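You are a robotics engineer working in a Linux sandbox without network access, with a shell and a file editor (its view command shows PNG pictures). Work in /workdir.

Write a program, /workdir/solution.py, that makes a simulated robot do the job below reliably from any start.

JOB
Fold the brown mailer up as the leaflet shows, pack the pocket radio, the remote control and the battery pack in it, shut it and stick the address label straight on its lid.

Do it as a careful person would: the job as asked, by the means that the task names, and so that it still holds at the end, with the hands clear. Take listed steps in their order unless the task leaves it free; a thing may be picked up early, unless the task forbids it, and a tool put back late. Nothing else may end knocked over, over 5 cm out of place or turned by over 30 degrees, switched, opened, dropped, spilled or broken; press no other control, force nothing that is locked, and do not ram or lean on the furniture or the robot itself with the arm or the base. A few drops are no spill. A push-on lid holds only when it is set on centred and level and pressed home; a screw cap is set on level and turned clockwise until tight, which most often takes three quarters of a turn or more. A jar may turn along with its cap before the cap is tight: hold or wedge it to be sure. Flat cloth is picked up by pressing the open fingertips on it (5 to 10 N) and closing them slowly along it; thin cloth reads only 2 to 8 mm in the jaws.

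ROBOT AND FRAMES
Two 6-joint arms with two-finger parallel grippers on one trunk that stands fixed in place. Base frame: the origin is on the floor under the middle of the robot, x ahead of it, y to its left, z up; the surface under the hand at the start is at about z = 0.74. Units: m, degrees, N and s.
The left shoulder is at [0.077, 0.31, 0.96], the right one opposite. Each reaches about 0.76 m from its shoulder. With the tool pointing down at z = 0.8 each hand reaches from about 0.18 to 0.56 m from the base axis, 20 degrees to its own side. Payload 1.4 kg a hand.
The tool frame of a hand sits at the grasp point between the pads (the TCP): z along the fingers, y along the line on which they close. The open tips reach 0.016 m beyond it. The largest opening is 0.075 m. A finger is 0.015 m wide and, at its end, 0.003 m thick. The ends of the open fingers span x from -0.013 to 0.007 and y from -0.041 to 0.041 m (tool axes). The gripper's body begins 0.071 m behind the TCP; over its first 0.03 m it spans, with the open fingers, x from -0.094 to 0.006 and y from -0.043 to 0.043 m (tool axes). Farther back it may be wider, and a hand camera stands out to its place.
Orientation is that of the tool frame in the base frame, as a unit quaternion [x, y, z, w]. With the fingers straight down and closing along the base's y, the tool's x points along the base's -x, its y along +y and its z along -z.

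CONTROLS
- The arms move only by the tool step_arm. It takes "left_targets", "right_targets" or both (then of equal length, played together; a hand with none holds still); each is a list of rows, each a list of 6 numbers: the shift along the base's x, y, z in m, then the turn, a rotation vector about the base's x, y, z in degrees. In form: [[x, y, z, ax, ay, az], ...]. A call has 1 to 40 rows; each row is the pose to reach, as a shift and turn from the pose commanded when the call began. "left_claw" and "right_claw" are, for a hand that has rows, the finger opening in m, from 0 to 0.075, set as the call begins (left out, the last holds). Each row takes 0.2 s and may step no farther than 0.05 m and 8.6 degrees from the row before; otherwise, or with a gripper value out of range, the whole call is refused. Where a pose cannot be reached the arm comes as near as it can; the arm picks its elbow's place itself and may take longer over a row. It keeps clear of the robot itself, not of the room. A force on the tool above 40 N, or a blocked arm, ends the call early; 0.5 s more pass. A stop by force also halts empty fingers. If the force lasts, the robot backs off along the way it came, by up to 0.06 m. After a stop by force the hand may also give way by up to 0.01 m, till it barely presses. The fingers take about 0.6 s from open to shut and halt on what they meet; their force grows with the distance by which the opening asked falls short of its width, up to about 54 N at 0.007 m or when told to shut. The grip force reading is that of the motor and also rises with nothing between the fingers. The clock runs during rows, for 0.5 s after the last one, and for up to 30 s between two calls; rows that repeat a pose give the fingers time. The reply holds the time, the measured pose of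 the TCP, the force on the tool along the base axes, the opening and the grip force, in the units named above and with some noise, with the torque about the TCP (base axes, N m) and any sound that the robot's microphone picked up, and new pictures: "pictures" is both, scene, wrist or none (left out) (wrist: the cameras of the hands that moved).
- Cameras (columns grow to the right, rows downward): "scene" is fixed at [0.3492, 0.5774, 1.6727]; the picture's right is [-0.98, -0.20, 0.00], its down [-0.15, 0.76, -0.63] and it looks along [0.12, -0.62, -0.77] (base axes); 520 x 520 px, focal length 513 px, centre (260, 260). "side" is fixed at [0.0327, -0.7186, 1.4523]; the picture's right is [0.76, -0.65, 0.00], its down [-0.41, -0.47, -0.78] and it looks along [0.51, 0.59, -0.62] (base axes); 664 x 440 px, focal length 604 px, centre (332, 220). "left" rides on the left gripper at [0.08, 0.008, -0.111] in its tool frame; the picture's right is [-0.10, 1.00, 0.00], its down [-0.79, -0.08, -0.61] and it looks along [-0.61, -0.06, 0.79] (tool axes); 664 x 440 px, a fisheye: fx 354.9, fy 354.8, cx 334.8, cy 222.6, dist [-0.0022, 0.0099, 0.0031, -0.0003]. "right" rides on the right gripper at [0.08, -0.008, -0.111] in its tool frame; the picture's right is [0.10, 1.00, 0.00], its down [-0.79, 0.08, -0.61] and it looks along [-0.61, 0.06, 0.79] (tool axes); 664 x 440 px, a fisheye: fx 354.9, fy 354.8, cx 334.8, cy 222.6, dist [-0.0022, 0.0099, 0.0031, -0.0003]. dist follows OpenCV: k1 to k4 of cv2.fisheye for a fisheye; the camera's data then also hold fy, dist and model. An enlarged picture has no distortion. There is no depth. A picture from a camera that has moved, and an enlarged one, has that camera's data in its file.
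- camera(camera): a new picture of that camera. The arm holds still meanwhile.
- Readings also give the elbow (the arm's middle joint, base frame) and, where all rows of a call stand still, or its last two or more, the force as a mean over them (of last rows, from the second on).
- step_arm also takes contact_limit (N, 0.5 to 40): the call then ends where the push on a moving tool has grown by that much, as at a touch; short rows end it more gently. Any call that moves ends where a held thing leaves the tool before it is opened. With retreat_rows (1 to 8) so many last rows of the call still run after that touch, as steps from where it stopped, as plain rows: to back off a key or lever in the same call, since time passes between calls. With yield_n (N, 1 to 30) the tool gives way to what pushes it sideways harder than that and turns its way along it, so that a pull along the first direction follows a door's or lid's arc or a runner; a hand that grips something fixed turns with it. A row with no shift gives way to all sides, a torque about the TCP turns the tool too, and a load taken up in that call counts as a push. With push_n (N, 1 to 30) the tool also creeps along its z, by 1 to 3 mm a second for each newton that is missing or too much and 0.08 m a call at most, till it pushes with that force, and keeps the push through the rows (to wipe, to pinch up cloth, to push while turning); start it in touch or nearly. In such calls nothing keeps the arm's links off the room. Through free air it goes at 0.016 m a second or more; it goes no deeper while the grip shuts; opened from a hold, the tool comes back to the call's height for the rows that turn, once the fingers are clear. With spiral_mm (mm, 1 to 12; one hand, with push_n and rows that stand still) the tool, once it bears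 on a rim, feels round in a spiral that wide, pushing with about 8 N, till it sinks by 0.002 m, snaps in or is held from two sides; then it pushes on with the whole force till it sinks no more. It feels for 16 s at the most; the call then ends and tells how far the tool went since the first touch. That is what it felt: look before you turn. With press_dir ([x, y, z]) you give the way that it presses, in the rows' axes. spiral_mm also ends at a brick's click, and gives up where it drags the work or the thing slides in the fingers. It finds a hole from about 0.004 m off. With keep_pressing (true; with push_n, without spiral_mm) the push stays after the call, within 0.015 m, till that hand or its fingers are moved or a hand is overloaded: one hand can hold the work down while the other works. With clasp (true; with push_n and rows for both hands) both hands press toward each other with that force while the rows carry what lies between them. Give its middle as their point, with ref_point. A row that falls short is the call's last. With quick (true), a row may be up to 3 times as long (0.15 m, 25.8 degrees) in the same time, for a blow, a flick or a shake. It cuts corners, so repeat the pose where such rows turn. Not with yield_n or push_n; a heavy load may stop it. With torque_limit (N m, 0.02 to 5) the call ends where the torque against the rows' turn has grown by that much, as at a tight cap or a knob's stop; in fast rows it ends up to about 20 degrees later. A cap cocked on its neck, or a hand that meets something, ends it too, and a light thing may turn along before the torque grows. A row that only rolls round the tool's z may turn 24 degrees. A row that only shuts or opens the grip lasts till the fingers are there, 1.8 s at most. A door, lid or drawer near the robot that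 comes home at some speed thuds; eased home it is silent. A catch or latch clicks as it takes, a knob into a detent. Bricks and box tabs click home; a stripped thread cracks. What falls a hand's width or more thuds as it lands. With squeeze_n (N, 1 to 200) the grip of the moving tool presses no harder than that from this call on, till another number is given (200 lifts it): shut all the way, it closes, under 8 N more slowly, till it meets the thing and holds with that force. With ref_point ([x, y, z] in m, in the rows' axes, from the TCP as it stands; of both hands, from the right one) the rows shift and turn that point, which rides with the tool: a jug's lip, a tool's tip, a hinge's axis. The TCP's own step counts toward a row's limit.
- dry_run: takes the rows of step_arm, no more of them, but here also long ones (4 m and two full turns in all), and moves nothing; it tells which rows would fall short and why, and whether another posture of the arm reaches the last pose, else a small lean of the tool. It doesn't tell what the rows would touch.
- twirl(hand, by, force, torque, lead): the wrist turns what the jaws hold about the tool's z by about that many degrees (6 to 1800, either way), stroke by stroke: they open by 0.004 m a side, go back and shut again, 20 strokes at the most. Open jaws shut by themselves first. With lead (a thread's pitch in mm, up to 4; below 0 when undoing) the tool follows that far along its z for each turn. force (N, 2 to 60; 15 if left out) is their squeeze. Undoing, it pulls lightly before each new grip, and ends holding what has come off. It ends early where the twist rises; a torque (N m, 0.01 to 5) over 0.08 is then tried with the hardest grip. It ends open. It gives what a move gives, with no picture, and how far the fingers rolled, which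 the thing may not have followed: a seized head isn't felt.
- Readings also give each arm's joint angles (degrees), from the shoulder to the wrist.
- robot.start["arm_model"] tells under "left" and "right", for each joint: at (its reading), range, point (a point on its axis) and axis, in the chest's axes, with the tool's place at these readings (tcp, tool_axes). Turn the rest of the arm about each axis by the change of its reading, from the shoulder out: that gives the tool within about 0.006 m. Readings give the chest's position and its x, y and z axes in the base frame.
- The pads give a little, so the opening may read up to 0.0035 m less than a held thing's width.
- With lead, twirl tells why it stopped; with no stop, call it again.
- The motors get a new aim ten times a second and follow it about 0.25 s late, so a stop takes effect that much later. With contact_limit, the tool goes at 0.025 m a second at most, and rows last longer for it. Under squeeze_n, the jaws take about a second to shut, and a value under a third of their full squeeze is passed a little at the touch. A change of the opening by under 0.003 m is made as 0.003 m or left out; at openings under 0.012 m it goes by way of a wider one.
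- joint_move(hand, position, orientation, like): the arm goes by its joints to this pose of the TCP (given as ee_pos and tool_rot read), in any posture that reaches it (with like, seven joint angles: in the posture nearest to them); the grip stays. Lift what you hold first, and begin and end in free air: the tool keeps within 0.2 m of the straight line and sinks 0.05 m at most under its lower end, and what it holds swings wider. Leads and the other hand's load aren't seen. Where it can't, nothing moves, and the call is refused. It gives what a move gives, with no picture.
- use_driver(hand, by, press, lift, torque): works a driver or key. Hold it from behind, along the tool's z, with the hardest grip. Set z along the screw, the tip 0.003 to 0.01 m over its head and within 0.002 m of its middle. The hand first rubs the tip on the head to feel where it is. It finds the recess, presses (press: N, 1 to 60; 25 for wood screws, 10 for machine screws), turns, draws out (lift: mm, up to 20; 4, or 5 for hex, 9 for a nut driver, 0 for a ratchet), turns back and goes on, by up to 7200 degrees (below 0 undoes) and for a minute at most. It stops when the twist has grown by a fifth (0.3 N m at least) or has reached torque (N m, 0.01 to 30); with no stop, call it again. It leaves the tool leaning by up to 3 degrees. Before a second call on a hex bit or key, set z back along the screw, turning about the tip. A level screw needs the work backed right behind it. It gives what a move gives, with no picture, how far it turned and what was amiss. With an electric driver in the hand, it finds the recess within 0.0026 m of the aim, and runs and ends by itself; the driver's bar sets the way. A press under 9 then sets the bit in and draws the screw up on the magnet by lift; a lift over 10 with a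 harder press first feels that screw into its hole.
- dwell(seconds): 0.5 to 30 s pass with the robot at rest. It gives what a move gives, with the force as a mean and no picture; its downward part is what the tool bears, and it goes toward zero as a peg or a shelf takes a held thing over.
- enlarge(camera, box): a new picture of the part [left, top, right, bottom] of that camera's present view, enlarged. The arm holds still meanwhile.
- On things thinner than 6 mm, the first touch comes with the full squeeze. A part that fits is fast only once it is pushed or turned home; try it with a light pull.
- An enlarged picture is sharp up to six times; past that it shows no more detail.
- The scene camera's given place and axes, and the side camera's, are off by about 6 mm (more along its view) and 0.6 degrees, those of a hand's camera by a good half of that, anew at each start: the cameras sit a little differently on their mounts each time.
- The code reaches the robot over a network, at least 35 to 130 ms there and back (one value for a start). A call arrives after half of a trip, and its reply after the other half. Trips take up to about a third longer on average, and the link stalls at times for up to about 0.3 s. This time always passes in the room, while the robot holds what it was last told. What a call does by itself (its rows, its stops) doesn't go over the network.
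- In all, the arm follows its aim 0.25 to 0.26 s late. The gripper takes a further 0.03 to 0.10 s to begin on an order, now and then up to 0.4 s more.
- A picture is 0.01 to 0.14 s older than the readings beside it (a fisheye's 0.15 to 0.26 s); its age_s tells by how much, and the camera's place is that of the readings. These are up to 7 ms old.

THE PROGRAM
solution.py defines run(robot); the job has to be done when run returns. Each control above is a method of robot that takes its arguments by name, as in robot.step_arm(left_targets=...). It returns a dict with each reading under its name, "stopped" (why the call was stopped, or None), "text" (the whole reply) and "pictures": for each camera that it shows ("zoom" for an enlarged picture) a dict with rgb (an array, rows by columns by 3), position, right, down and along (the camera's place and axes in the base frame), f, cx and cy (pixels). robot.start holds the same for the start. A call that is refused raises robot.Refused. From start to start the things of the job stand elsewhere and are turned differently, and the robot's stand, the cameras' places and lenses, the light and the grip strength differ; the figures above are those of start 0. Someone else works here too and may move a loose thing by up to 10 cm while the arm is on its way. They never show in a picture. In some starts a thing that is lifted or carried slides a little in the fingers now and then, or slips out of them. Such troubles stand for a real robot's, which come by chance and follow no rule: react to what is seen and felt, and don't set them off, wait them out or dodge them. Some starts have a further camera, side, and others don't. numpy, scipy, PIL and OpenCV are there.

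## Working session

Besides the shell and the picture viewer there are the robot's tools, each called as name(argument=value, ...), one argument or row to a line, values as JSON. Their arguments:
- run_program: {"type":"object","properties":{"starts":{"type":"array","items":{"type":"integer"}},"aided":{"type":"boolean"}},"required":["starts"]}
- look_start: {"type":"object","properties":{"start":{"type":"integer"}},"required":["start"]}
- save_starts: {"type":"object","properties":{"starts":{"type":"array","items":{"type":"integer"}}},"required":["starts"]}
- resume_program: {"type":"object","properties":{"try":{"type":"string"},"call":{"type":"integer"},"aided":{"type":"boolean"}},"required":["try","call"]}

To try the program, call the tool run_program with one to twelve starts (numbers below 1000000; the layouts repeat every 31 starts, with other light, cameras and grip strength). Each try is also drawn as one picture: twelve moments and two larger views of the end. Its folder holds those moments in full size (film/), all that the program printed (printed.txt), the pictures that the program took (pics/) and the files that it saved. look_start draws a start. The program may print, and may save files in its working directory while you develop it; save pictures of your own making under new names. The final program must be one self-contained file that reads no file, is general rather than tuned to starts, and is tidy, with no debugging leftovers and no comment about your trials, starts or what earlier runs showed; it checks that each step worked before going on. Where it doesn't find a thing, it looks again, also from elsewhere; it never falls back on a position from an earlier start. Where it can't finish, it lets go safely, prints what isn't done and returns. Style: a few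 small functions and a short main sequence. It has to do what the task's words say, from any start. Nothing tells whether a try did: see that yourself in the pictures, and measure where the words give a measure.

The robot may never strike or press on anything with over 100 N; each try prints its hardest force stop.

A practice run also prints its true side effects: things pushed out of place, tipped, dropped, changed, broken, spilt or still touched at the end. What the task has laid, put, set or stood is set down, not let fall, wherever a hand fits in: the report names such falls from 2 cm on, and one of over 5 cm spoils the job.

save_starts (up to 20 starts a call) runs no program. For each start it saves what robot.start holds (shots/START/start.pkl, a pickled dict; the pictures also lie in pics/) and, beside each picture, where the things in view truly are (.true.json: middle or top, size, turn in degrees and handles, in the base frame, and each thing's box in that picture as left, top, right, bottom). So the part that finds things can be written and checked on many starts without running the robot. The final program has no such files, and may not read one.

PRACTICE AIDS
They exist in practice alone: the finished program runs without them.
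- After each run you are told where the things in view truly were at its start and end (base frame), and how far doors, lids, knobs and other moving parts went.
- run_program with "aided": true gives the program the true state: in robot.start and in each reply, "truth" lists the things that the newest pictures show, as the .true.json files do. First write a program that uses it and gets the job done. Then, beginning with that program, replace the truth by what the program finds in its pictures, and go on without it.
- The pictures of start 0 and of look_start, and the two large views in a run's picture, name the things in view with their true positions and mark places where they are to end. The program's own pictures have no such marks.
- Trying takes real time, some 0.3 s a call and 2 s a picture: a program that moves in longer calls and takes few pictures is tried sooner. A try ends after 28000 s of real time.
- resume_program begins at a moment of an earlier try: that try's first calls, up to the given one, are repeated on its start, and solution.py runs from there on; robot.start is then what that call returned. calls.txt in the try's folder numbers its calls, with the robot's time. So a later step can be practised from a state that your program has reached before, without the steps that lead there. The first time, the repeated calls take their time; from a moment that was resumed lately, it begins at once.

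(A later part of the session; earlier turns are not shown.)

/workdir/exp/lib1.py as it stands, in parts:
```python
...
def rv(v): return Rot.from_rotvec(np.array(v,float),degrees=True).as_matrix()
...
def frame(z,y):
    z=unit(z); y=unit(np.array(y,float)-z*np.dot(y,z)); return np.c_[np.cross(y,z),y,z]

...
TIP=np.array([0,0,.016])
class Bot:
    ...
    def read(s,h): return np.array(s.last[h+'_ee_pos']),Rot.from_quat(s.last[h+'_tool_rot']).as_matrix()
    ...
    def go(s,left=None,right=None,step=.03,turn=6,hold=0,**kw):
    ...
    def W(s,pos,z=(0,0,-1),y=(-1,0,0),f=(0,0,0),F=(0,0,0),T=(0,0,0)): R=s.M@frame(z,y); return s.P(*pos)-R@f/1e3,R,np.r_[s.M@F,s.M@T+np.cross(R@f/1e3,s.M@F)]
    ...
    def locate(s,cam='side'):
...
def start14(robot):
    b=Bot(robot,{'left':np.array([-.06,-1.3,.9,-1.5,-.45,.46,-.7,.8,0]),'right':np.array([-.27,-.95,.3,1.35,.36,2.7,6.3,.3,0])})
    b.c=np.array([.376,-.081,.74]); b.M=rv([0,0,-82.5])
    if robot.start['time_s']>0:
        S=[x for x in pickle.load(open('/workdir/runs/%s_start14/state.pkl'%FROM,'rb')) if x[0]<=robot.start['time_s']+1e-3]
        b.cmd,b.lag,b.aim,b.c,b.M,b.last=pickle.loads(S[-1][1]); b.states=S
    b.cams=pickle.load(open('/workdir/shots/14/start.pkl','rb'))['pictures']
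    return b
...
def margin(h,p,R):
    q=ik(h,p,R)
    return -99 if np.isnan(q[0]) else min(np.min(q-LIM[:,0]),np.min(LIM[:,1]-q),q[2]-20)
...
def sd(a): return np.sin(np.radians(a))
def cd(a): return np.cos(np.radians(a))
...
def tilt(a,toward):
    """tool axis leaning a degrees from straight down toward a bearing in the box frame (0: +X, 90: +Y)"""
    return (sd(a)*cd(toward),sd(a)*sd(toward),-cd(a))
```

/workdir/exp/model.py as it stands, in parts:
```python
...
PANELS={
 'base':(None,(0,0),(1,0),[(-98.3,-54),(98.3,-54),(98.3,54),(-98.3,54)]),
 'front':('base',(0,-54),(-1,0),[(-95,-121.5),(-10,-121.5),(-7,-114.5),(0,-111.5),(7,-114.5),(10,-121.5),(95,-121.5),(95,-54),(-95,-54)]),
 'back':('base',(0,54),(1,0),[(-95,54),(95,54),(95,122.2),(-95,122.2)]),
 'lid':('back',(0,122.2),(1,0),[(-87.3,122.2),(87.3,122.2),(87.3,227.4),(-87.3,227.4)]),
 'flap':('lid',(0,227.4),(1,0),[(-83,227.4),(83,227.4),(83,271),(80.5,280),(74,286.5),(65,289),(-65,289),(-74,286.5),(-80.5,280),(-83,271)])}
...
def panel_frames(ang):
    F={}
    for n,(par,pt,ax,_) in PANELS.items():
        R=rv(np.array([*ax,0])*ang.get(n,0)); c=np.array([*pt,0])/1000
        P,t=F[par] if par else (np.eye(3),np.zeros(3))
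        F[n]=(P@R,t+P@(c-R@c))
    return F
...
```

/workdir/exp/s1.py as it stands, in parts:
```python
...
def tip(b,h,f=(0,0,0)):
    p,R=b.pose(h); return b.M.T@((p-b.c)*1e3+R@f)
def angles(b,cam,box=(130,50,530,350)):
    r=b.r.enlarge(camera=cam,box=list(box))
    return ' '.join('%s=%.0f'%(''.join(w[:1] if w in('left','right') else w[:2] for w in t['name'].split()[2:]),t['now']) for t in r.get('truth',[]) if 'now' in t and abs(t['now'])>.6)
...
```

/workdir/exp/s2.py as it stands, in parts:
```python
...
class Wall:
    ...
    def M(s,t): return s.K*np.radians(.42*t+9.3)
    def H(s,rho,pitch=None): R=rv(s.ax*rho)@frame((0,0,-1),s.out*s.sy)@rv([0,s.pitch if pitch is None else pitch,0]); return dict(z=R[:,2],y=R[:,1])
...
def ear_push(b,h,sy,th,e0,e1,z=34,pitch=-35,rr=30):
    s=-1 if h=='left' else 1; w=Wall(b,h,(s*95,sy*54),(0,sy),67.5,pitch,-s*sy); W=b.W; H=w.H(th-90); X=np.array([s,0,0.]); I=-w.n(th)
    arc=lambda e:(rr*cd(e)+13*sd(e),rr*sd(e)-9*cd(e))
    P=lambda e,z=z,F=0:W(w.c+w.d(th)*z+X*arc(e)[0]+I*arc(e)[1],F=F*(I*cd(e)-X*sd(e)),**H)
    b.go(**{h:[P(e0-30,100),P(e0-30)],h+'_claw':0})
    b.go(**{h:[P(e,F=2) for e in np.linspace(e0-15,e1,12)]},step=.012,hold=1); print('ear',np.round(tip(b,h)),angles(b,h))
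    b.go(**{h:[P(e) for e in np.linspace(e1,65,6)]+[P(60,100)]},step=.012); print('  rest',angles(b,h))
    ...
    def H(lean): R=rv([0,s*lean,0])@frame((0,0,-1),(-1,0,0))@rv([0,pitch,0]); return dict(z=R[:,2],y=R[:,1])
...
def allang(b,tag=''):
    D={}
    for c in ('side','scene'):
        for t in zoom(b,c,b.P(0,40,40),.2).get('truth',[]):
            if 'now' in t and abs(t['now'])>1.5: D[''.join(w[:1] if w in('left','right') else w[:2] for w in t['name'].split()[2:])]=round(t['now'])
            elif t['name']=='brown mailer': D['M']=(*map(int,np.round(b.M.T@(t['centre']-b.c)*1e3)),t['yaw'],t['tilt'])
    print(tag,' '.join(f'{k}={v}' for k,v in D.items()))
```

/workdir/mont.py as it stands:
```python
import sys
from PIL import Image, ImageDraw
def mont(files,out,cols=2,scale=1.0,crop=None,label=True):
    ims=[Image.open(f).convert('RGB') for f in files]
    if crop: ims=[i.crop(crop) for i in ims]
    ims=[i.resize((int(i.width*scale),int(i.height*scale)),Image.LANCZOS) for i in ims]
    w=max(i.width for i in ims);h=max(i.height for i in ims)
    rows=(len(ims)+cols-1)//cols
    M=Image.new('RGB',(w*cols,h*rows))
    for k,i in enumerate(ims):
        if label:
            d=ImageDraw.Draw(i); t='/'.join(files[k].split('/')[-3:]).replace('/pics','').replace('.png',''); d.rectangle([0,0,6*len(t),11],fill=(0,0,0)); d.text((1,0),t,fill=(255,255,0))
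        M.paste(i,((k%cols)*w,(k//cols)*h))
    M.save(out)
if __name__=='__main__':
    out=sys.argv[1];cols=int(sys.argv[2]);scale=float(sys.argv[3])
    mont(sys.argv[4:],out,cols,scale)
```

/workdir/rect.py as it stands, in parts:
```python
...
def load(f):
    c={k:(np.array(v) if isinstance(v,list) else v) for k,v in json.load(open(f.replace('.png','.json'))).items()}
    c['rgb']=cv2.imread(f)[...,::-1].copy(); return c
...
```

View /workdir/start0/pics/000_scene.png

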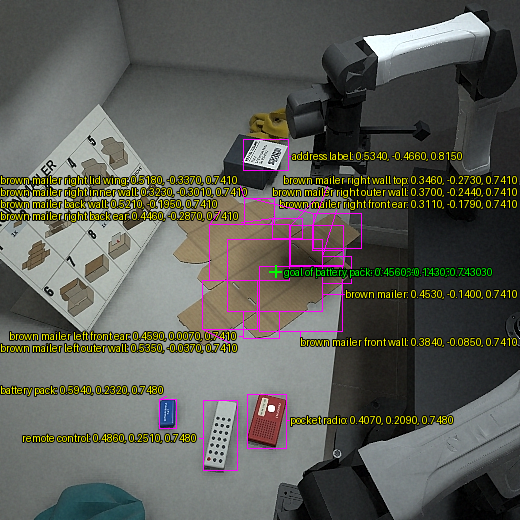

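```bash
cd /workdir; python3 -c "
import json
d=json.load(open('shots/14/pics/000_side.true.json'))
for t in (d if isinstance(d,list) else d.get('things',d)): print(json.dumps(t))
"; ls runs | tail -60; ls v | head -50
```

```text
{"name": "brown mailer", "centre": [0.376, -0.081, 0.741], "size": [0.196, 0.108, 0.003], "yaw": -82.0, "tilt": 0, "foot_top_z": [0.74, 0.743], "box": [308, 230, 381, 312]}
{"name": "pocket radio", "centre": [0.334, 0.216, 0.748], "size": [0.09, 0.054, 0.016], "yaw": -82.0, "tilt": 0, "foot_top_z": [0.74, 0.756], "box": [274, 364, 317, 414]}
{"name": "brown mailer inside", "top": [0.38, -0.08, 0.743], "size": [0.152, 0.081], "yaw": -82.0}
{"name": "remote control", "centre": [0.462, 0.275, 0.748], "size": [0.124, 0.038, 0.016], "yaw": -116.0, "tilt": 0, "foot_top_z": [0.74, 0.755], "box": [190, 360, 256, 414]}
{"name": "battery pack", "centre": [0.545, 0.192, 0.748], "size": [0.052, 0.03, 0.016], "yaw": -96.0, "tilt": 0, "foot_top_z": [0.74, 0.755], "box": [202, 320, 228, 346]}
{"name": "address label", "centre": [0.449, -0.428, 0.815], "size": [0.1, 0.091, 0.0], "yaw": -71.0, "tilt": 0, "foot_top_z": [0.814, 0.816], "box": [389, 132, 400, 146]}
{"name": "brown mailer front wall", "centre": [0.289, -0.093, 0.741], "moves": "turns", "axis": [-0.13, 0.99, 0.0], "pivot": [0.322, -0.088, 0.741], "now": 0.0, "shut_open": [90.0, 0.0], "box": [356, 244, 408, 321]}
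{"name": "brown mailer right front ear", "centre": [0.306, -0.21, 0.741], "handles": [[0.312, -0.228, 0.741]], "moves": "turns", "axis": [-0.99, -0.13, 0.0], "pivot": [0.3, -0.187, 0.741], "now": -0.0, "shut_open": [90.0, 0.0], "box": [382, 229, 409, 251]}
{"name": "brown mailer right outer wall", "centre": [0.393, -0.212, 0.741], "moves": "turns", "axis": [-0.99, -0.13, 0.0], "pivot": [0.389, -0.178, 0.741], "now": -0.0, "shut_open": [90.0, 0.0], "box": [339, 210, 389, 242]}
{"name": "brown mailer left front ear", "centre": [0.274, 0.025, 0.741], "handles": [[0.275, 0.044, 0.741]], "moves": "turns", "axis": [0.99, 0.13, 0.0], "pivot": [0.275, 0.001, 0.741], "now": -0.0, "shut_open": [90.0, 0.0], "box": [350, 311, 385, 338]}
{"name": "brown mailer right wall top", "centre": [0.398, -0.249, 0.741], "moves": "turns", "axis": [-0.99, -0.13, 0.0], "pivot": [0.398, -0.246, 0.741], "now": 0.0, "shut_open": [90.0, 0.0], "box": [349, 208, 388, 221]}
{"name": "brown mailer back wall", "centre": [0.463, -0.069, 0.741], "moves": "turns", "axis": [0.13, -0.99, 0.0], "pivot": [0.429, -0.074, 0.741], "now": -0.0, "shut_open": [90.0, 0.0], "box": [281, 223, 338, 296]}
{"name": "brown mailer left outer wall", "centre": [0.358, 0.05, 0.741], "moves": "turns", "axis": [0.99, 0.13, 0.0], "pivot": [0.362, 0.016, 0.741], "now": -0.0, "shut_open": [90.0, 0.0], "box": [296, 297, 355, 340]}
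{"name": "brown mailer right back ear", "centre": [0.477, -0.187, 0.741], "handles": [[0.476, -0.205, 0.741]], "moves": "turns", "axis": [-0.99, -0.13, 0.0], "pivot": [0.476, -0.163, 0.741], "now": 0.0, "shut_open": [90.0, 0.0], "box": [313, 211, 343, 231]}
{"name": "brown mailer right inner wall", "centre": [0.403, -0.286, 0.741], "handles": [[0.407, -0.311, 0.741]], "moves": "turns", "axis": [-0.99, -0.13, 0.0], "pivot": [0.399, -0.252, 0.741], "now": 0.0, "shut_open": [90.0, 0.0], "box": [350, 196, 394, 219]}
{"name": "brown mailer left wall top", "centre": [0.353, 0.087, 0.741], "moves": "turns", "axis": [0.99, 0.13, 0.0], "pivot": [0.353, 0.084, 0.741], "now": 0.0, "shut_open": [90.0, 0.0], "box": [297, 324, 343, 342]}
003_start0
004_start2
005_start0
006_start14
007_start14
008_start14
009_start14
010_start14
011_start14
012_start14
013_start14
014_start14
015_start14
016_start14
017_start14
018_start14
019_start14
020_start14
021_start14
022_start14
023_start14
024_start14
025_start14
026_start14
027_start14
028_start14
029_start14
030_start14
031_start14
032_start14
033_start14
034_start14
035_start14
036_start14
037_start14
038_start14
039_start14
040_start14
041_start14
042_start14
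043_start14
044_start14
045_start14
046_start14
047_start14
048_start14
049_start14
a.png
b.png
r0.png
```

```bash
cd /workdir; cat > exp/e14.py <<'EOF'
FROM='048'
def run(robot):
    b=start14(robot); W=b.W; h='right'; o='left'; r=25; b.locate()
    X=tip(b,h)[0]; w=Wall(b,h,(X,-54),(0,-1),67.5,-30,1); print(b.c,b.M[:2,0],tip(b,h))
    def Q(t,k=1):
        F=np.array([0,0,-10.])*k; return W(w.c+r*w.d(t),F=F,T=w.ax*w.M(t)*k+np.cross(-r*w.d(t)/1e3,F),**w.H(t-90))
    b.go(right=[Q(85,0)]); b.M=rv([0,0,-104]); b.c=np.array([.39,-.06,.74]); b.go(right=[Q(85,0)],step=.01); allang(b,'moved')
    b.go(right=[Q(t) for t in range(85,131,5)],hold=1); allang(b,130)
    b.go(right=[Q(t) for t in (135,140,144)],hold=22); allang(b,144); print(b.last['right_opening'],np.round(tip(b,h)))
    b.go(right=[Q(t,(t-75)/70) for t in range(140,74,-5)]); b.go(right=[Q(75,0)],right_claw=.04,hold=1); b.go(right=[W(w.c+110*w.d(75),**w.H(-15))]); allang(b,'rest'); b.locate(); print(b.c,b.M[:2,0])
EOF
./mk e14 79
```

```text
dry ok 19 calls
```

resume_program(
  try="runs/048_start14",
  call=79,
  aided=true,
)

```text
start 14: the program ran to its end; ended at 127 s after 19 calls; force stops 0; side effects: none; picture: runs/050_start14/film.png
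truly, at the start (base frame, m): brown mailer middle [0.376, -0.081, 0.741], turned -82.0 degrees; pocket radio middle [0.334, 0.216, 0.748], turned -82.0 degrees; brown mailer inside top [0.38, -0.08, 0.743], turned -82.0 degrees; remote control middle [0.462, 0.275, 0.748], turned -116.0 degrees; battery pack middle [0.545, 0.192, 0.748], turned -96.0 degrees; address label middle [0.449, -0.428, 0.815], turned -71.0 degrees; brown mailer front wall middle [0.289, -0.093, 0.741], turned to 0.0 degrees (shut 90.0, open 0.0); brown mailer right front ear middle [0.306, -0.21, 0.741], turned to -0.0 degrees (shut 90.0, open 0.0); brown mailer right outer wall middle [0.393, -0.212, 0.741], turned to -0.0 degrees (shut 90.0, open 0.0); brown mailer left front ear middle [0.274, 0.025, 0.741], turned to -0.0 degrees (shut 90.0, open 0.0); brown mailer right wall top middle [0.398, -0.249, 0.741], turned to 0.0 degrees (shut 90.0, open 0.0); brown mailer back wall middle [0.463, -0.069, 0.741], turned to -0.0 degrees (shut 90.0, open 0.0); brown mailer left outer wall middle [0.358, 0.05, 0.741], turned to -0.0 degrees (shut 90.0, open 0.0); brown mailer right back ear middle [0.477, -0.187, 0.741], turned to 0.0 degrees (shut 90.0, open 0.0); brown mailer right inner wall middle [0.403, -0.286, 0.741], turned to 0.0 degrees (shut 90.0, open 0.0); brown mailer left wall top middle [0.353, 0.087, 0.741], turned to 0.0 degrees (shut 90.0, open 0.0)
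truly, at the end (base frame, m): brown mailer middle [0.386, -0.061, 0.744], turned -104.0 degrees; pocket radio middle [0.337, 0.227, 0.748], turned -86.0 degrees; brown mailer inside top [0.39, -0.062, 0.745], turned -104.0 degrees; remote control middle [0.462, 0.275, 0.748], turned -116.0 degrees; battery pack middle [0.545, 0.192, 0.748], turned -96.0 degrees; address label middle [0.449, -0.428, 0.815], turned -71.0 degrees; brown mailer right front ear middle [0.297, -0.162, 0.777], turned to -1.1 degrees (shut 90.0, open 0.0); brown mailer front wall middle [0.325, -0.046, 0.778], turned to 73.1 degrees (shut 90.0, open 0.0); brown mailer right outer wall middle [0.354, -0.19, 0.744], turned to -0.0 degrees (shut 90.0, open 0.0); brown mailer right wall top middle [0.345, -0.226, 0.744], turned to -0.0 degrees (shut 90.0, open 0.0); brown mailer right inner wall middle [0.337, -0.262, 0.744], turned to -0.0 degrees (shut 90.0, open 0.0); brown mailer right back ear middle [0.437, -0.196, 0.758], turned to 0.2 degrees (shut 90.0, open 0.0); brown mailer left front ear middle [0.353, 0.069, 0.777], turned to -1.1 degrees (shut 90.0, open 0.0); brown mailer back wall middle [0.467, -0.081, 0.758], turned to 31.5 degrees (shut 90.0, open 0.0); brown mailer left inner wall middle [0.435, 0.139, 0.745], turned to 0.5 degrees (shut 90.0, open 0.0); brown mailer left wall top middle [0.426, 0.104, 0.744], turned to 0.6 degrees (shut 90.0, open 0.0)
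truly, parts that move: brown mailer front wall turns from 90 (shut) to 0 (open) degrees: 0 at the start, -37.2 to 142.5 on the way, 73.1 at the end; brown mailer right front ear turns from 90 (shut) to 0 (open) degrees: -0 at the start, -12.5 to 0.1 on the way, -1.1 at the end; brown mailer right outer wall turns from 90 (shut) to 0 (open) degrees: -0 at the start, -2.8 to 0.7 on the way, -0 at the end; brown mailer left front ear turns from 90 (shut) to 0 (open) degrees: -0 at the start, -12.5 to -0 on the way, -1.1 at the end; brown mailer right wall top turns from 90 (shut) to 0 (open) degrees: 0 at the start, -0.1 to 0 on the way, -0 at the end; brown mailer back wall turns from 90 (shut) to 0 (open) degrees: -0 at the start, -0 to 139.1 on the way, 31.5 at the end; brown mailer left outer wall turns from 90 (shut) to 0 (open) degrees: -0 at the start, -0 to 1.1 on the way, 0.6 at the end; brown mailer right back ear turns from 90 (shut) to 0 (open) degrees: 0 at the start, -2.4 to 0.2 on the way, 0.2 at the end
[ 0.377  -0.0567  0.74  ] [-0.1414 -0.99  ] [ 61.221  -57.2076  29.4949]
moved M=(-6, 5, 7, -103.0, 6) frwa=76 bawa=65 li=8
130 M=(-1, 0, 1, -103.0, 0) frwa=130 bawa=42 li=6
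144 M=(0, 2, 2, -102.0, 0) rfrea=-12 frwa=142 bawa=19 lfrea=-12
0.0022 [ 64. -38.  13.]
rest M=(2, -4, 4, -104.0, 2) frwa=73 bawa=32
[ 0.3856 -0.0611  0.74  ] [-0.2398 -0.9708]
```

```bash
cd /workdir; cat runs/048_start14/printed.txt; tail -22 runs/048_start14/calls.txt | cut -c1-150
```

```text
hold [-51.2 153.5   2.5] [-1.  1. 17.]
20 23 101 89 54 -1.3; 35 34 103 96 55 -1.0; 50 46 106 103 57 0.6; 65 57 110 107 58 3.9; 80 87 103 103 58 1.3; 80 M=(3, 58, 60, -94.0, 80) li=4 frwa=22 bawa=75
[-9.0, -1.4, 3.1]
95 97 100 107 58 0.4; 105 102 101 110 58 1.4; 112 113 104 109 58 1.0; 116 114 103 110 59 1.8; 116 M=(1, 82, 54, -94.0, 106) frwa=2 bawa=106
[-3.9, 2.6, 10.0]
[114. 102. 111.]
down M=(1, 82, 54, -94.0, 106) frwa=3 bawa=106
[-2.9, -0.6, 15.5]
left M=(1, 78, 55, -94.0, 101) frwa=12 bawa=100 li=6
[140.  97. 113.]
135 M=(2, 94, 39, -97.0, 140) frwa=-28 rouwa=-3 li=6 bawa=138
[147. 104. 114.] [-1.4, -0.1, 11.1]
145 M=(2, 101, 42, -97.0, 151) frwa=-37 rouwa=-3 li=11 rbaea=-2 bawa=139
back M=(-6, 9, 7, -98.0, 6) frwa=74 bawa=64 li=8
60 87.2 s step_arm
61 88.3 s step_arm
62 89.5 s step_arm
63 90.7 s step_arm
64 90.8 s enlarge
65 90.8 s enlarge
66 92.0 s step_arm
67 92.0 s enlarge
68 92.1 s enlarge
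69 96.9 s step_arm
70 97.0 s enlarge
71 97.0 s enlarge
72 98.6 s step_arm
73 98.8 s enlarge
74 98.8 s enlarge
75 101.8 s step_arm
76 101.9 s enlarge
77 101.9 s enlarge
78 105.3 s step_arm
79 109.5 s step_arm
80 109.6 s enlarge
81 109.6 s enlarge
```

```bash
cd /workdir; cat > coll.py <<'EOF'
"""design aid: clearance between gripper and card, in the box frame (mm)"""
import numpy as np, cv2
from scipy.spatial import cKDTree
exec(open('/workdir/exp/lib1.py').read()); exec(open('/workdir/exp/model.py').read())
def boxpts(lo,hi,d=5):
    g=[np.linspace(a,b,max(2,int((b-a)/d)+1)) for a,b in zip(lo,hi)]; P=np.stack(np.meshgrid(*g),-1).reshape(-1,3)
    return P[((P<=np.array(lo)+1e-6)|(P>=np.array(hi)-1e-6)).any(1)]
def grip(w,h='right'):
    F=[]
    for s in (-1,1):
        P=[]
        for z in np.arange(16,-58,-3.):
            x0=np.interp(-z,[-16,0,20,35,45,50,60],[-6,-24,-43,-58,-75,-93,-93]); t=np.interp(-z,[-16,10,55],[2.5,5,22])
            P+=[(x,s*(w/2+y),z-16) for x in np.linspace(x0,5.5,max(2,int((5.5-x0)/4))) for y in (0,t)]
        F.append(np.array(P))
    B=boxpts((-97,-48,-101),(6,48,-76)); a=np.radians(np.arange(0,360,15))
    C=np.array([(-44.4+30*np.cos(t),30*np.sin(t),z) for t in a for z in np.arange(-215,-100,8)])
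    cy=-8 if h=='right' else 8; K=boxpts((66,cy-13,-150),(94,cy+13,-122)); R=np.array([(x,cy,-136) for x in range(-18,70,5)])
    return F[0],F[1],np.r_[B,C,K,R]
_PP={}
for n,(_,_,_,P) in PANELS.items():
    P=np.array(P,np.float32); lo,hi=P.min(0),P.max(0); G=np.stack(np.meshgrid(np.arange(lo[0],hi[0],3),np.arange(lo[1],hi[1],3)),-1).reshape(-1,2)
    G=G[[cv2.pointPolygonTest(P,(float(x),float(y)),False)>=0 for x,y in G]]
    E=np.concatenate([np.linspace(a,b,int(np.linalg.norm(b-a)/2)+2) for a,b in zip(P,np.roll(P,-1,0))]); G=np.r_[G,E]; _PP[n]=np.c_[G,np.zeros(len(G))]
def card(ang):
    F=panel_frames(ang); return {n:_PP[n]@R.T+t*1e3+[0,0,1.3] for n,(R,t) in F.items()}
def place(G,tip,R): return G@R.T+tip
def clear(T,G):
    """T: dict of trees; G points -> {panel: distance}"""
    return {n:round(float(t.query(G,distance_upper_bound=60)[0].min()),0) for n,t in T.items()}
def trees(ang,skip=()): return {n:cKDTree(p) for n,p in card(ang).items() if n not in skip}
def near(T,G,k=3):
    d=clear(T,G); d['table']=round(float(G[:,2].min()),0); return ' '.join('%s:%.0f'%(n,v) for n,v in sorted(d.items(),key=lambda x:x[1])[:k])
def draw(ang,Gs,fn='v/a.png',views=((0,0),(90,0),(0,90),(35,25))):
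    C=card(ang); out=[]
    for az,el in views:
        R=rv([el-90,0,0])@rv([0,0,-az]); im=np.full((420,520,3),255,np.uint8)
        for P,col in [(p,(60+hash(n)%90,120+hash(n)%60,190)) for n,p in C.items()]+[(g,((40,40,40),(200,60,60),(60,160,60))[i%3]) for i,g in enumerate(Gs)]:
            u=(P-[0,30,90])@R.T*.8; u=np.c_[260+u[:,0],210-u[:,1]].astype(int); ok=(u>=0).all(1)&(u[:,0]<520)&(u[:,1]<420); im[u[ok,1],u[ok,0]]=col
        out.append(im)
    cv2.imwrite(fn,np.vstack([np.hstack(out[:2]),np.hstack(out[2:])]))
def reach(h,tip,R,c,yaw):
    M=rv([0,0,yaw]); Q=M@R; return margin(h,np.array([*c,.74])+M@tip/1e3-Q@TIP,Q)
EOF
cat > t.py <<'EOF'
from coll import *
import itertools
th=76; s=1
def earpt(e,rr,z):  # behind ear at angle e
    d=np.array([0,cd(th),sd(th)]); I=np.array([0,-sd(th),cd(th)]); X=np.array([1.,0,0])
    return np.array([95,54,1.3])+d*z+(X*cd(e)+I*sd(e))*rr-(I*cd(e)-X*sd(e))*7
G=np.concatenate(grip(0))
for e in (-10,20,50,80,110,135,150):
    T=trees(dict(back=th,lid=8,front=90,bearR=e+3,fearR=0),skip=('outerR','topR','innerR','base')); res=[]
    for lean,bear,yaw in itertools.product((0,15,30,45,55),range(-180,-301,-30) if 0 else (180,165,150,135,120,105,90,60),(-60,-30,0,30,60,90)):
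        z=np.array(tilt(lean,bear)); R=frame(z,(-cd(yaw),-sd(yaw),0)); p=earpt(e,36,32); P=place(G,p,R)
        far=P[G[:,2]<-22]; d=clear(T,far); c=min(min(d.values()),far[:,2].min()-3)
        m=min(reach('right',p,R,(.39,-.02),y) for y in (-90,))
        if m>3: res.append((c,round(m),lean,bear,yaw,min(d,key=d.get)))
    res.sort(reverse=True); print(e,res[:7])
EOF
time python3 t.py
```

```text
-10 [(11.0, 33, 55, 105, 90, 'bearR'), (9.0, 31, 55, 120, 90, 'bearR'), (8.0, 39, 55, 90, 90, 'back'), (8.0, 38, 45, 120, 90, 'bearR'), (7.0, 39, 45, 105, 90, 'bearR'), (7.0, 33, 55, 120, -60, 'bearR'), (6.0, 37, 45, 105, -60, 'bearR')]
20 [(8.0, 46, 45, 60, 90, 'bearR'), (8.0, 33, 55, 180, 0, 'bearR'), (7.0, 43, 45, 180, -30, 'bearR'), (7.0, 43, 45, 90, 60, 'bearR'), (6.0, 43, 45, 180, -60, 'bearR'), (6.0, 36, 55, 165, 0, 'bearR'), (6.0, 36, 55, 90, 60, 'fearR')]
50 [(np.float64(12.342727418061582), 43, 45, 180, -60, 'bearR'), (12.0, 42, 45, 165, -60, 'bearR'), (11.0, 45, 45, 165, -30, 'bearR'), (11.0, 33, 55, 180, 0, 'wingR'), (10.0, 43, 55, 150, -30, 'bearR'), (np.float64(9.270151527046874), 35, 55, 165, -30, 'bearR'), (9.0, 43, 55, 150, 0, 'wingR')]
80 [(19.0, 41, 55, 150, -30, 'bearR'), (17.0, 34, 45, 150, -60, 'bearR'), (17.0, 30, 55, 135, 0, 'bearR'), (16.0, 40, 55, 165, 90, 'bearR'), (16.0, 31, 55, 135, -30, 'bearR'), (np.float64(15.773495585948783), 39, 45, 165, -60, 'wingR'), (15.0, 35, 55, 150, 60, 'bearR')]
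110 [(22.0, 26, 55, 120, -30, 'fearR'), (20.0, 27, 55, 120, 0, 'bearR'), (18.0, 42, 55, 165, 90, 'wingR'), (18.0, 31, 45, 150, -60, 'fearR'), (18.0, 30, 55, 135, 30, 'front'), (17.0, 36, 45, 120, 0, 'bearR'), (17.0, 34, 45, 120, -30, 'wingR')]
135 [(22.0, 30, 55, 120, 0, 'bearR'), (21.0, 31, 55, 105, 0, 'front'), (20.0, 37, 45, 105, -30, 'bearR'), (19.0, 37, 55, 90, 0, 'bearR'), (19.0, 28, 55, 120, -30, 'fearR'), (18.0, 42, 45, 150, 90, 'fearR'), (18.0, 41, 45, 90, -30, 'fearR')]
150 [(22.0, 33, 55, 105, 0, 'bearR'), (21.0, 39, 55, 90, 0, 'bearR'), (19.0, 31, 55, 120, -30, 'wingR'), (18.0, 44, 45, 150, 90, 'wingR'), (18.0, 44, 45, 90, -30, 'bearR'), (18.0, 32, 55, 120, 0, 'wingR'), (17.0, 54, 30, 135, 90, 'bearR')]
real	0m10.629s
user	0m10.702s
sys	0m0.052s
```

```bash
cd /workdir; cat > t.py <<'EOF'
from coll import *
import itertools
def earpt(th,e,rr,z,off=7):
    d=np.array([0,cd(th),sd(th)]); I=np.array([0,-sd(th),cd(th)]); X=np.array([1.,0,0])
    return np.array([95,54,1.3])+d*z+(X*cd(e)+I*sd(e))*rr-(I*cd(e)-X*sd(e))*off
G=np.concatenate(grip(0))
for th in (70,78):
  for e,off in ((0,16),(0,7),(25,7),(50,7),(80,6),(110,5),(140,4)):
    T=trees(dict(back=th,lid=8,front=90,bearR=e,fearR=0),skip=('outerR','topR','innerR','base')); o=[]
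    for lean,bear,yaw in ((55,185,0),(60,180,0),(55,165,-10),(50,150,-20),(45,130,-10),(40,110,0),(35,90,0)):
        z=np.array(tilt(lean,bear)); R=frame(z,(-cd(yaw),-sd(yaw),0)); p=earpt(th,e,37,27,off); P=place(G,p,R)
        d=clear(T,P); de=d.pop('bearR'); n=min(d,key=d.get)
        o.append('%s%3.0f e%.0f t%.0f m%.0f'%(n[:4],d[n],de,P[G[:,2]<-22][:,2].min(),min(reach('right',p,R,(.39,-.02),y) for y in (-80,-100))))
    print(th,e,off,' | '.join(o))
EOF
time python3 t.py
```

```text
70 0 16 wing 20 e7 t14 m3 | wing 28 e7 t18 m17 | wing 21 e2 t25 m34 | wing 15 e1 t32 m43 | wing  1 e1 t33 m37 | wing  1 e1 t35 m41 | wing  0 e1 t38 m51
70 0 7 wing 20 e1 t17 m10 | wing 28 e1 t21 m20 | wing 22 e1 t28 m34 | wing 18 e1 t35 m41 | wing  2 e1 t36 m35 | wing  0 e1 t38 m39 | wing  0 e1 t41 m50
70 25 7 wing 19 e2 t23 m16 | wing 26 e1 t26 m24 | wing 25 e0 t34 m34 | wing 23 e0 t41 m37 | wing 10 e1 t42 m32 | wing  5 e0 t44 m36 | wing  1 e0 t46 m47
70 50 7 wing 12 e3 t28 m21 | wing 19 e3 t31 m29 | wing 20 e2 t39 m34 | wing 22 e2 t46 m34 | wing 14 e1 t47 m30 | wing 19 e0 t49 m35 | wing 14 e1 t51 m46
70 80 6 wing  2 e4 t32 m27 | wing  3 e4 t35 m29 | wing  6 e3 t43 m34 | wing 10 e2 t50 m32 | wing 21 e3 t51 m29 | wing 27 e3 t53 m35 | lid 26 e0 t55 m47
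70 110 5 wing  0 e2 t32 m32 | wing  1 e2 t36 m28 | wing  1 e3 t43 m35 | wing  0 e4 t50 m33 | wing 17 e3 t51 m31 | wing 29 e2 t53 m38 | lid 27 e1 t56 m51
70 140 4 wing  0 e1 t29 m33 | back  1 e1 t32 m28 | wing  1 e1 t40 m36 | wing  1 e2 t47 m37 | wing  8 e1 t48 m36 | wing 19 e1 t50 m43 | lid 17 e1 t52 m56
78 0 16 wing 22 e9 t17 m6 | wing 29 e8 t21 m18 | wing 20 e3 t28 m34 | wing 10 e1 t35 m43 | wing  1 e0 t36 m37 | wing  0 e1 t39 m40 | lid  0 e0 t41 m51
78 0 7 wing 20 e1 t19 m11 | wing 28 e0 t23 m20 | wing 21 e1 t30 m34 | wing 14 e0 t37 m40 | wing  1 e0 t38 m35 | wing  1 e0 t40 m38 | lid  0 e1 t43 m49
78 25 7 wing 19 e2 t22 m17 | wing 27 e2 t26 m25 | wing 23 e1 t34 m34 | wing 19 e1 t40 m36 | wing  2 e1 t41 m31 | wing  0 e0 t44 m35 | lid  0 e1 t46 m46
78 50 7 wing 12 e3 t25 m23 | wing 19 e3 t29 m29 | wing 18 e2 t37 m34 | wing 17 e1 t43 m33 | wing  3 e1 t44 m29 | wing  4 e0 t47 m34 | wing  1 e1 t49 m45
78 80 6 wing  1 e4 t28 m29 | wing  3 e4 t32 m29 | wing  4 e3 t39 m34 | wing  5 e2 t46 m31 | wing  7 e3 t47 m28 | wing 12 e3 t49 m34 | lid 10 e0 t52 m46
78 110 5 wing  2 e2 t28 m34 | wing  2 e2 t32 m28 | wing  1 e3 t39 m35 | wing  1 e3 t46 m32 | wing  4 e3 t47 m30 | wing 13 e2 t49 m37 | lid 11 e1 t52 m50
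78 140 4 back  1 e1 t26 m33 | back  1 e0 t30 m28 | wing  1 e1 t37 m36 | wing  0 e1 t44 m36 | wing  1 e1 t45 m35 | wing  3 e1 t47 m42 | lid  2 e1 t50 m55
real	0m0.865s
user	0m1.031s
sys	0m0.036s
```

```bash
cd /workdir; cat >> exp/s2.py <<'EOF'
def back_ear(b,h,th,top=143,rr=37,z=27,wait=8):
    s=-1 if h=='left' else 1; d=np.array([0,cd(th),sd(th)]); I=np.array([0,-sd(th),cd(th)]); X=np.array([s,0,0.])
    def P(e,off=6,r=rr,F=0,up=0):
        be=np.interp(e,[0,40,80,110,140],[175,165,135,118,108]); n=I*cd(e)-X*sd(e)
        return b.W(np.array([s*95,54,1.3+up])+d*z+(X*cd(e)+I*sd(e))*r-n*off,z=tilt(55,90+s*(be-90)),y=(-1,0,0),F=F*n)
    b.go(**{h:[P(0,20,110,up=60),P(0,20,85,up=10),P(0,20)],h+'_claw':0}); print('behind',np.round(tip(b,h)),angles(b,h))
    b.go(**{h:[P(e,F=2.5) for e in range(0,81,10)]},step=.012); print('ear',np.round(tip(b,h)),angles(b,h))
    b.go(**{h:[P(e,4,F=4) for e in np.linspace(90,top,6)]},step=.012,hold=wait); print('ear',np.round(tip(b,h)),angles(b,h)); allang(b)
    b.go(**{h:[P(e) for e in np.linspace(top,65,6)]+[P(60,20,60,up=30)]},step=.012); allang(b,'rest')
EOF
cat > exp/e15.py <<'EOF'
FROM='048'
def run(robot):
    b=start14(robot); W=b.W; h='right'; o='left'; X=61; r=25; Y=59
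    w=Wall(b,h,(X,-54),(0,-1),67.5,-30,1)
    al=lambda be:np.interp(be,[0,10,50,90,145],[82,86,102,106,114])
    def P(be,dn=0):
        hp=np.array([X,Y,1.3])+106*w.d(be); F=np.array([0,0,-dn])
        return W(hp+r*w.d(al(be)),F=F,T=np.cross(-r*w.d(al(be))/1e3,F),**w.H(al(be)-90))
    b.go(right=[P(136,15)],hold=22); allang(b,'136')
    b.go(right=[P(be,(be-80)/6) for be in range(135,79,-5)]); b.c+=[.06,0,0]; b.go(right=[P(be) for be in range(75,-1,-5)],hold=1); allang(b,'back'); b.locate()
    X=tip(b,h)[0]; w=Wall(b,h,(X,-54),(0,-1),67.5,-30,1); Q=lambda t,F:W(w.c+r*w.d(t),F=(0,0,-F),T=w.ax*.25,**w.H(t-90))
    b.go(right=[Q(90,0)]); b.M=rv([0,0,-92]); b.c=np.array([.385,-.075,.74]); b.go(right=[Q(90,0)],step=.01); b.go(right=[Q(93,10)],hold=1); b.locate(); allang(b,'set'); print(b.c,tip(b,h))
    b.go(left=[W((-200,40,160),z=tilt(40,10),y=(-1,0,0))])
    back_ear(b,o,75)
    b.go(left=[W((-150,-20,130),z=tilt(35,20),y=(-1,0,0))])
    ear_push(b,o,-1,90,0,150); allang(b)
EOF
./mk e15 74
```

```text
dry ok 36 calls
```

resume_program(
  try="runs/048_start14",
  call=74,
  aided=true,
)

```text
start 14: the program ran to its end; ended at 144 s after 36 calls; force stops 0; side effects: ml box front is still touched; picture: runs/051_start14/film.png
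truly, at the start (base frame, m): brown mailer middle [0.376, -0.081, 0.741], turned -82.0 degrees; pocket radio middle [0.334, 0.216, 0.748], turned -82.0 degrees; brown mailer inside top [0.38, -0.08, 0.743], turned -82.0 degrees; remote control middle [0.462, 0.275, 0.748], turned -116.0 degrees; battery pack middle [0.545, 0.192, 0.748], turned -96.0 degrees; address label middle [0.449, -0.428, 0.815], turned -71.0 degrees; brown mailer front wall middle [0.289, -0.093, 0.741], turned to 0.0 degrees (shut 90.0, open 0.0); brown mailer right front ear middle [0.306, -0.21, 0.741], turned to -0.0 degrees (shut 90.0, open 0.0); brown mailer right outer wall middle [0.393, -0.212, 0.741], turned to -0.0 degrees (shut 90.0, open 0.0); brown mailer left front ear middle [0.274, 0.025, 0.741], turned to -0.0 degrees (shut 90.0, open 0.0); brown mailer right wall top middle [0.398, -0.249, 0.741], turned to 0.0 degrees (shut 90.0, open 0.0); brown mailer back wall middle [0.463, -0.069, 0.741], turned to -0.0 degrees (shut 90.0, open 0.0); brown mailer left outer wall middle [0.358, 0.05, 0.741], turned to -0.0 degrees (shut 90.0, open 0.0); brown mailer right back ear middle [0.477, -0.187, 0.741], turned to 0.0 degrees (shut 90.0, open 0.0); brown mailer right inner wall middle [0.403, -0.286, 0.741], turned to 0.0 degrees (shut 90.0, open 0.0); brown mailer left wall top middle [0.353, 0.087, 0.741], turned to 0.0 degrees (shut 90.0, open 0.0)
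truly, at the end (base frame, m): brown mailer middle [0.385, -0.085, 0.741], turned -94.0 degrees; pocket radio middle [0.337, 0.227, 0.748], turned -86.0 degrees; brown mailer inside top [0.389, -0.086, 0.743], turned -94.0 degrees; remote control middle [0.462, 0.275, 0.748], turned -116.0 degrees; battery pack middle [0.545, 0.192, 0.748], turned -96.0 degrees; address label middle [0.449, -0.428, 0.815], turned -71.0 degrees; brown mailer right front ear middle [0.325, -0.201, 0.774], turned to 0.1 degrees (shut 90.0, open 0.0); brown mailer front wall middle [0.334, -0.082, 0.775], turned to 93.7 degrees (shut 90.0, open 0.0); brown mailer left front ear middle [0.35, 0.035, 0.773], turned to 20.4 degrees (shut 90.0, open 0.0); brown mailer right outer wall middle [0.376, -0.218, 0.742], turned to 0.3 degrees (shut 90.0, open 0.0); brown mailer right wall top middle [0.374, -0.255, 0.742], turned to -0.1 degrees (shut 90.0, open 0.0); brown mailer left outer wall middle [0.394, 0.047, 0.741], turned to 0.0 degrees (shut 90.0, open 0.0); brown mailer left back ear middle [0.44, 0.011, 0.781], turned to 78.3 degrees (shut 90.0, open 0.0); brown mailer left wall top middle [0.397, 0.084, 0.742], turned to 1.0 degrees (shut 90.0, open 0.0); brown mailer right back ear middle [0.446, -0.209, 0.771], turned to 0.1 degrees (shut 90.0, open 0.0); brown mailer left inner wall middle [0.4, 0.121, 0.743], turned to 0.8 degrees (shut 90.0, open 0.0)
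truly, parts that move: brown mailer front wall turns from 90 (shut) to 0 (open) degrees: 0 at the start, -28.8 to 93.8 on the way, 93.7 at the end; brown mailer right front ear turns from 90 (shut) to 0 (open) degrees: -0 at the start, -0 to 0.2 on the way, 0.1 at the end; brown mailer right outer wall turns from 90 (shut) to 0 (open) degrees: -0 at the start, -2.8 to 0.7 on the way, 0.3 at the end; brown mailer left front ear turns from 90 (shut) to 0 (open) degrees: -0 at the start, -0 to 41.9 on the way, 20.4 at the end; brown mailer right wall top turns from 90 (shut) to 0 (open) degrees: 0 at the start, -0.1 to 0 on the way, -0.1 at the end; brown mailer back wall turns from 90 (shut) to 0 (open) degrees: -0 at the start, -0 to 137.9 on the way, 60.5 at the end; brown mailer left outer wall turns from 90 (shut) to 0 (open) degrees: -0 at the start, -0 to 0.7 on the way, 0 at the end; brown mailer right back ear turns from 90 (shut) to 0 (open) degrees: 0 at the start, -0.9 to 0.2 on the way, 0.1 at the end
136 M=(2, 95, 40, -97.0, 142) frwa=-29 rouwa=-3 li=6 bawa=138
back M=(-6, 10, 7, -98.0, 6) frwa=74 bawa=66 li=6
set M=(0, 0, 2, -91.0, 0) frwa=92 bawa=66 li=6
[ 0.383  -0.0737  0.74  ] [ 63.0171 -55.5775  18.5399]
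behind [-129.   79.   22.] frwa=93 louwa=1 lwato=1 lliwi=1 linwa=1
ear [-103.   23.   37.] lbaea=80 louwa=1 frwa=93 lwato=1 lliwi=1 linwa=1
ear [-60.  42.  43.] lbaea=144 frwa=93 bawa=60 lliwi=1 li=6
 M=(0, -3, 1, -91.0, 0) lbaea=144 frwa=93 bawa=60 li=6
rest M=(0, -3, 1, -91.0, 0) frwa=93 lbaea=78
ear [-108.  -37.   36.] lfrea=42 frwa=94 lwato=1 lbaea=78 linwa=1
  rest frwa=94 lfrea=20 lbaea=78 lwato=1 linwa=1
 M=(11, 2, 1, -94.0, 0) frwa=94 lfrea=20 lbaea=78
```

```bash
cd /workdir; ls runs/051_start14/pics | tail -12; f=$(ls runs/051_start14/pics/*.png | tail -9); python3 mont.py v/a.png 3 0.7 $f
```

```text
125_zoom.json
125_zoom.png
126_zoom.json
126_zoom.png
131_zoom.json
131_zoom.png
133_zoom.json
133_zoom.png
134_zoom.json
134_zoom.png
135_zoom.json
135_zoom.png
```

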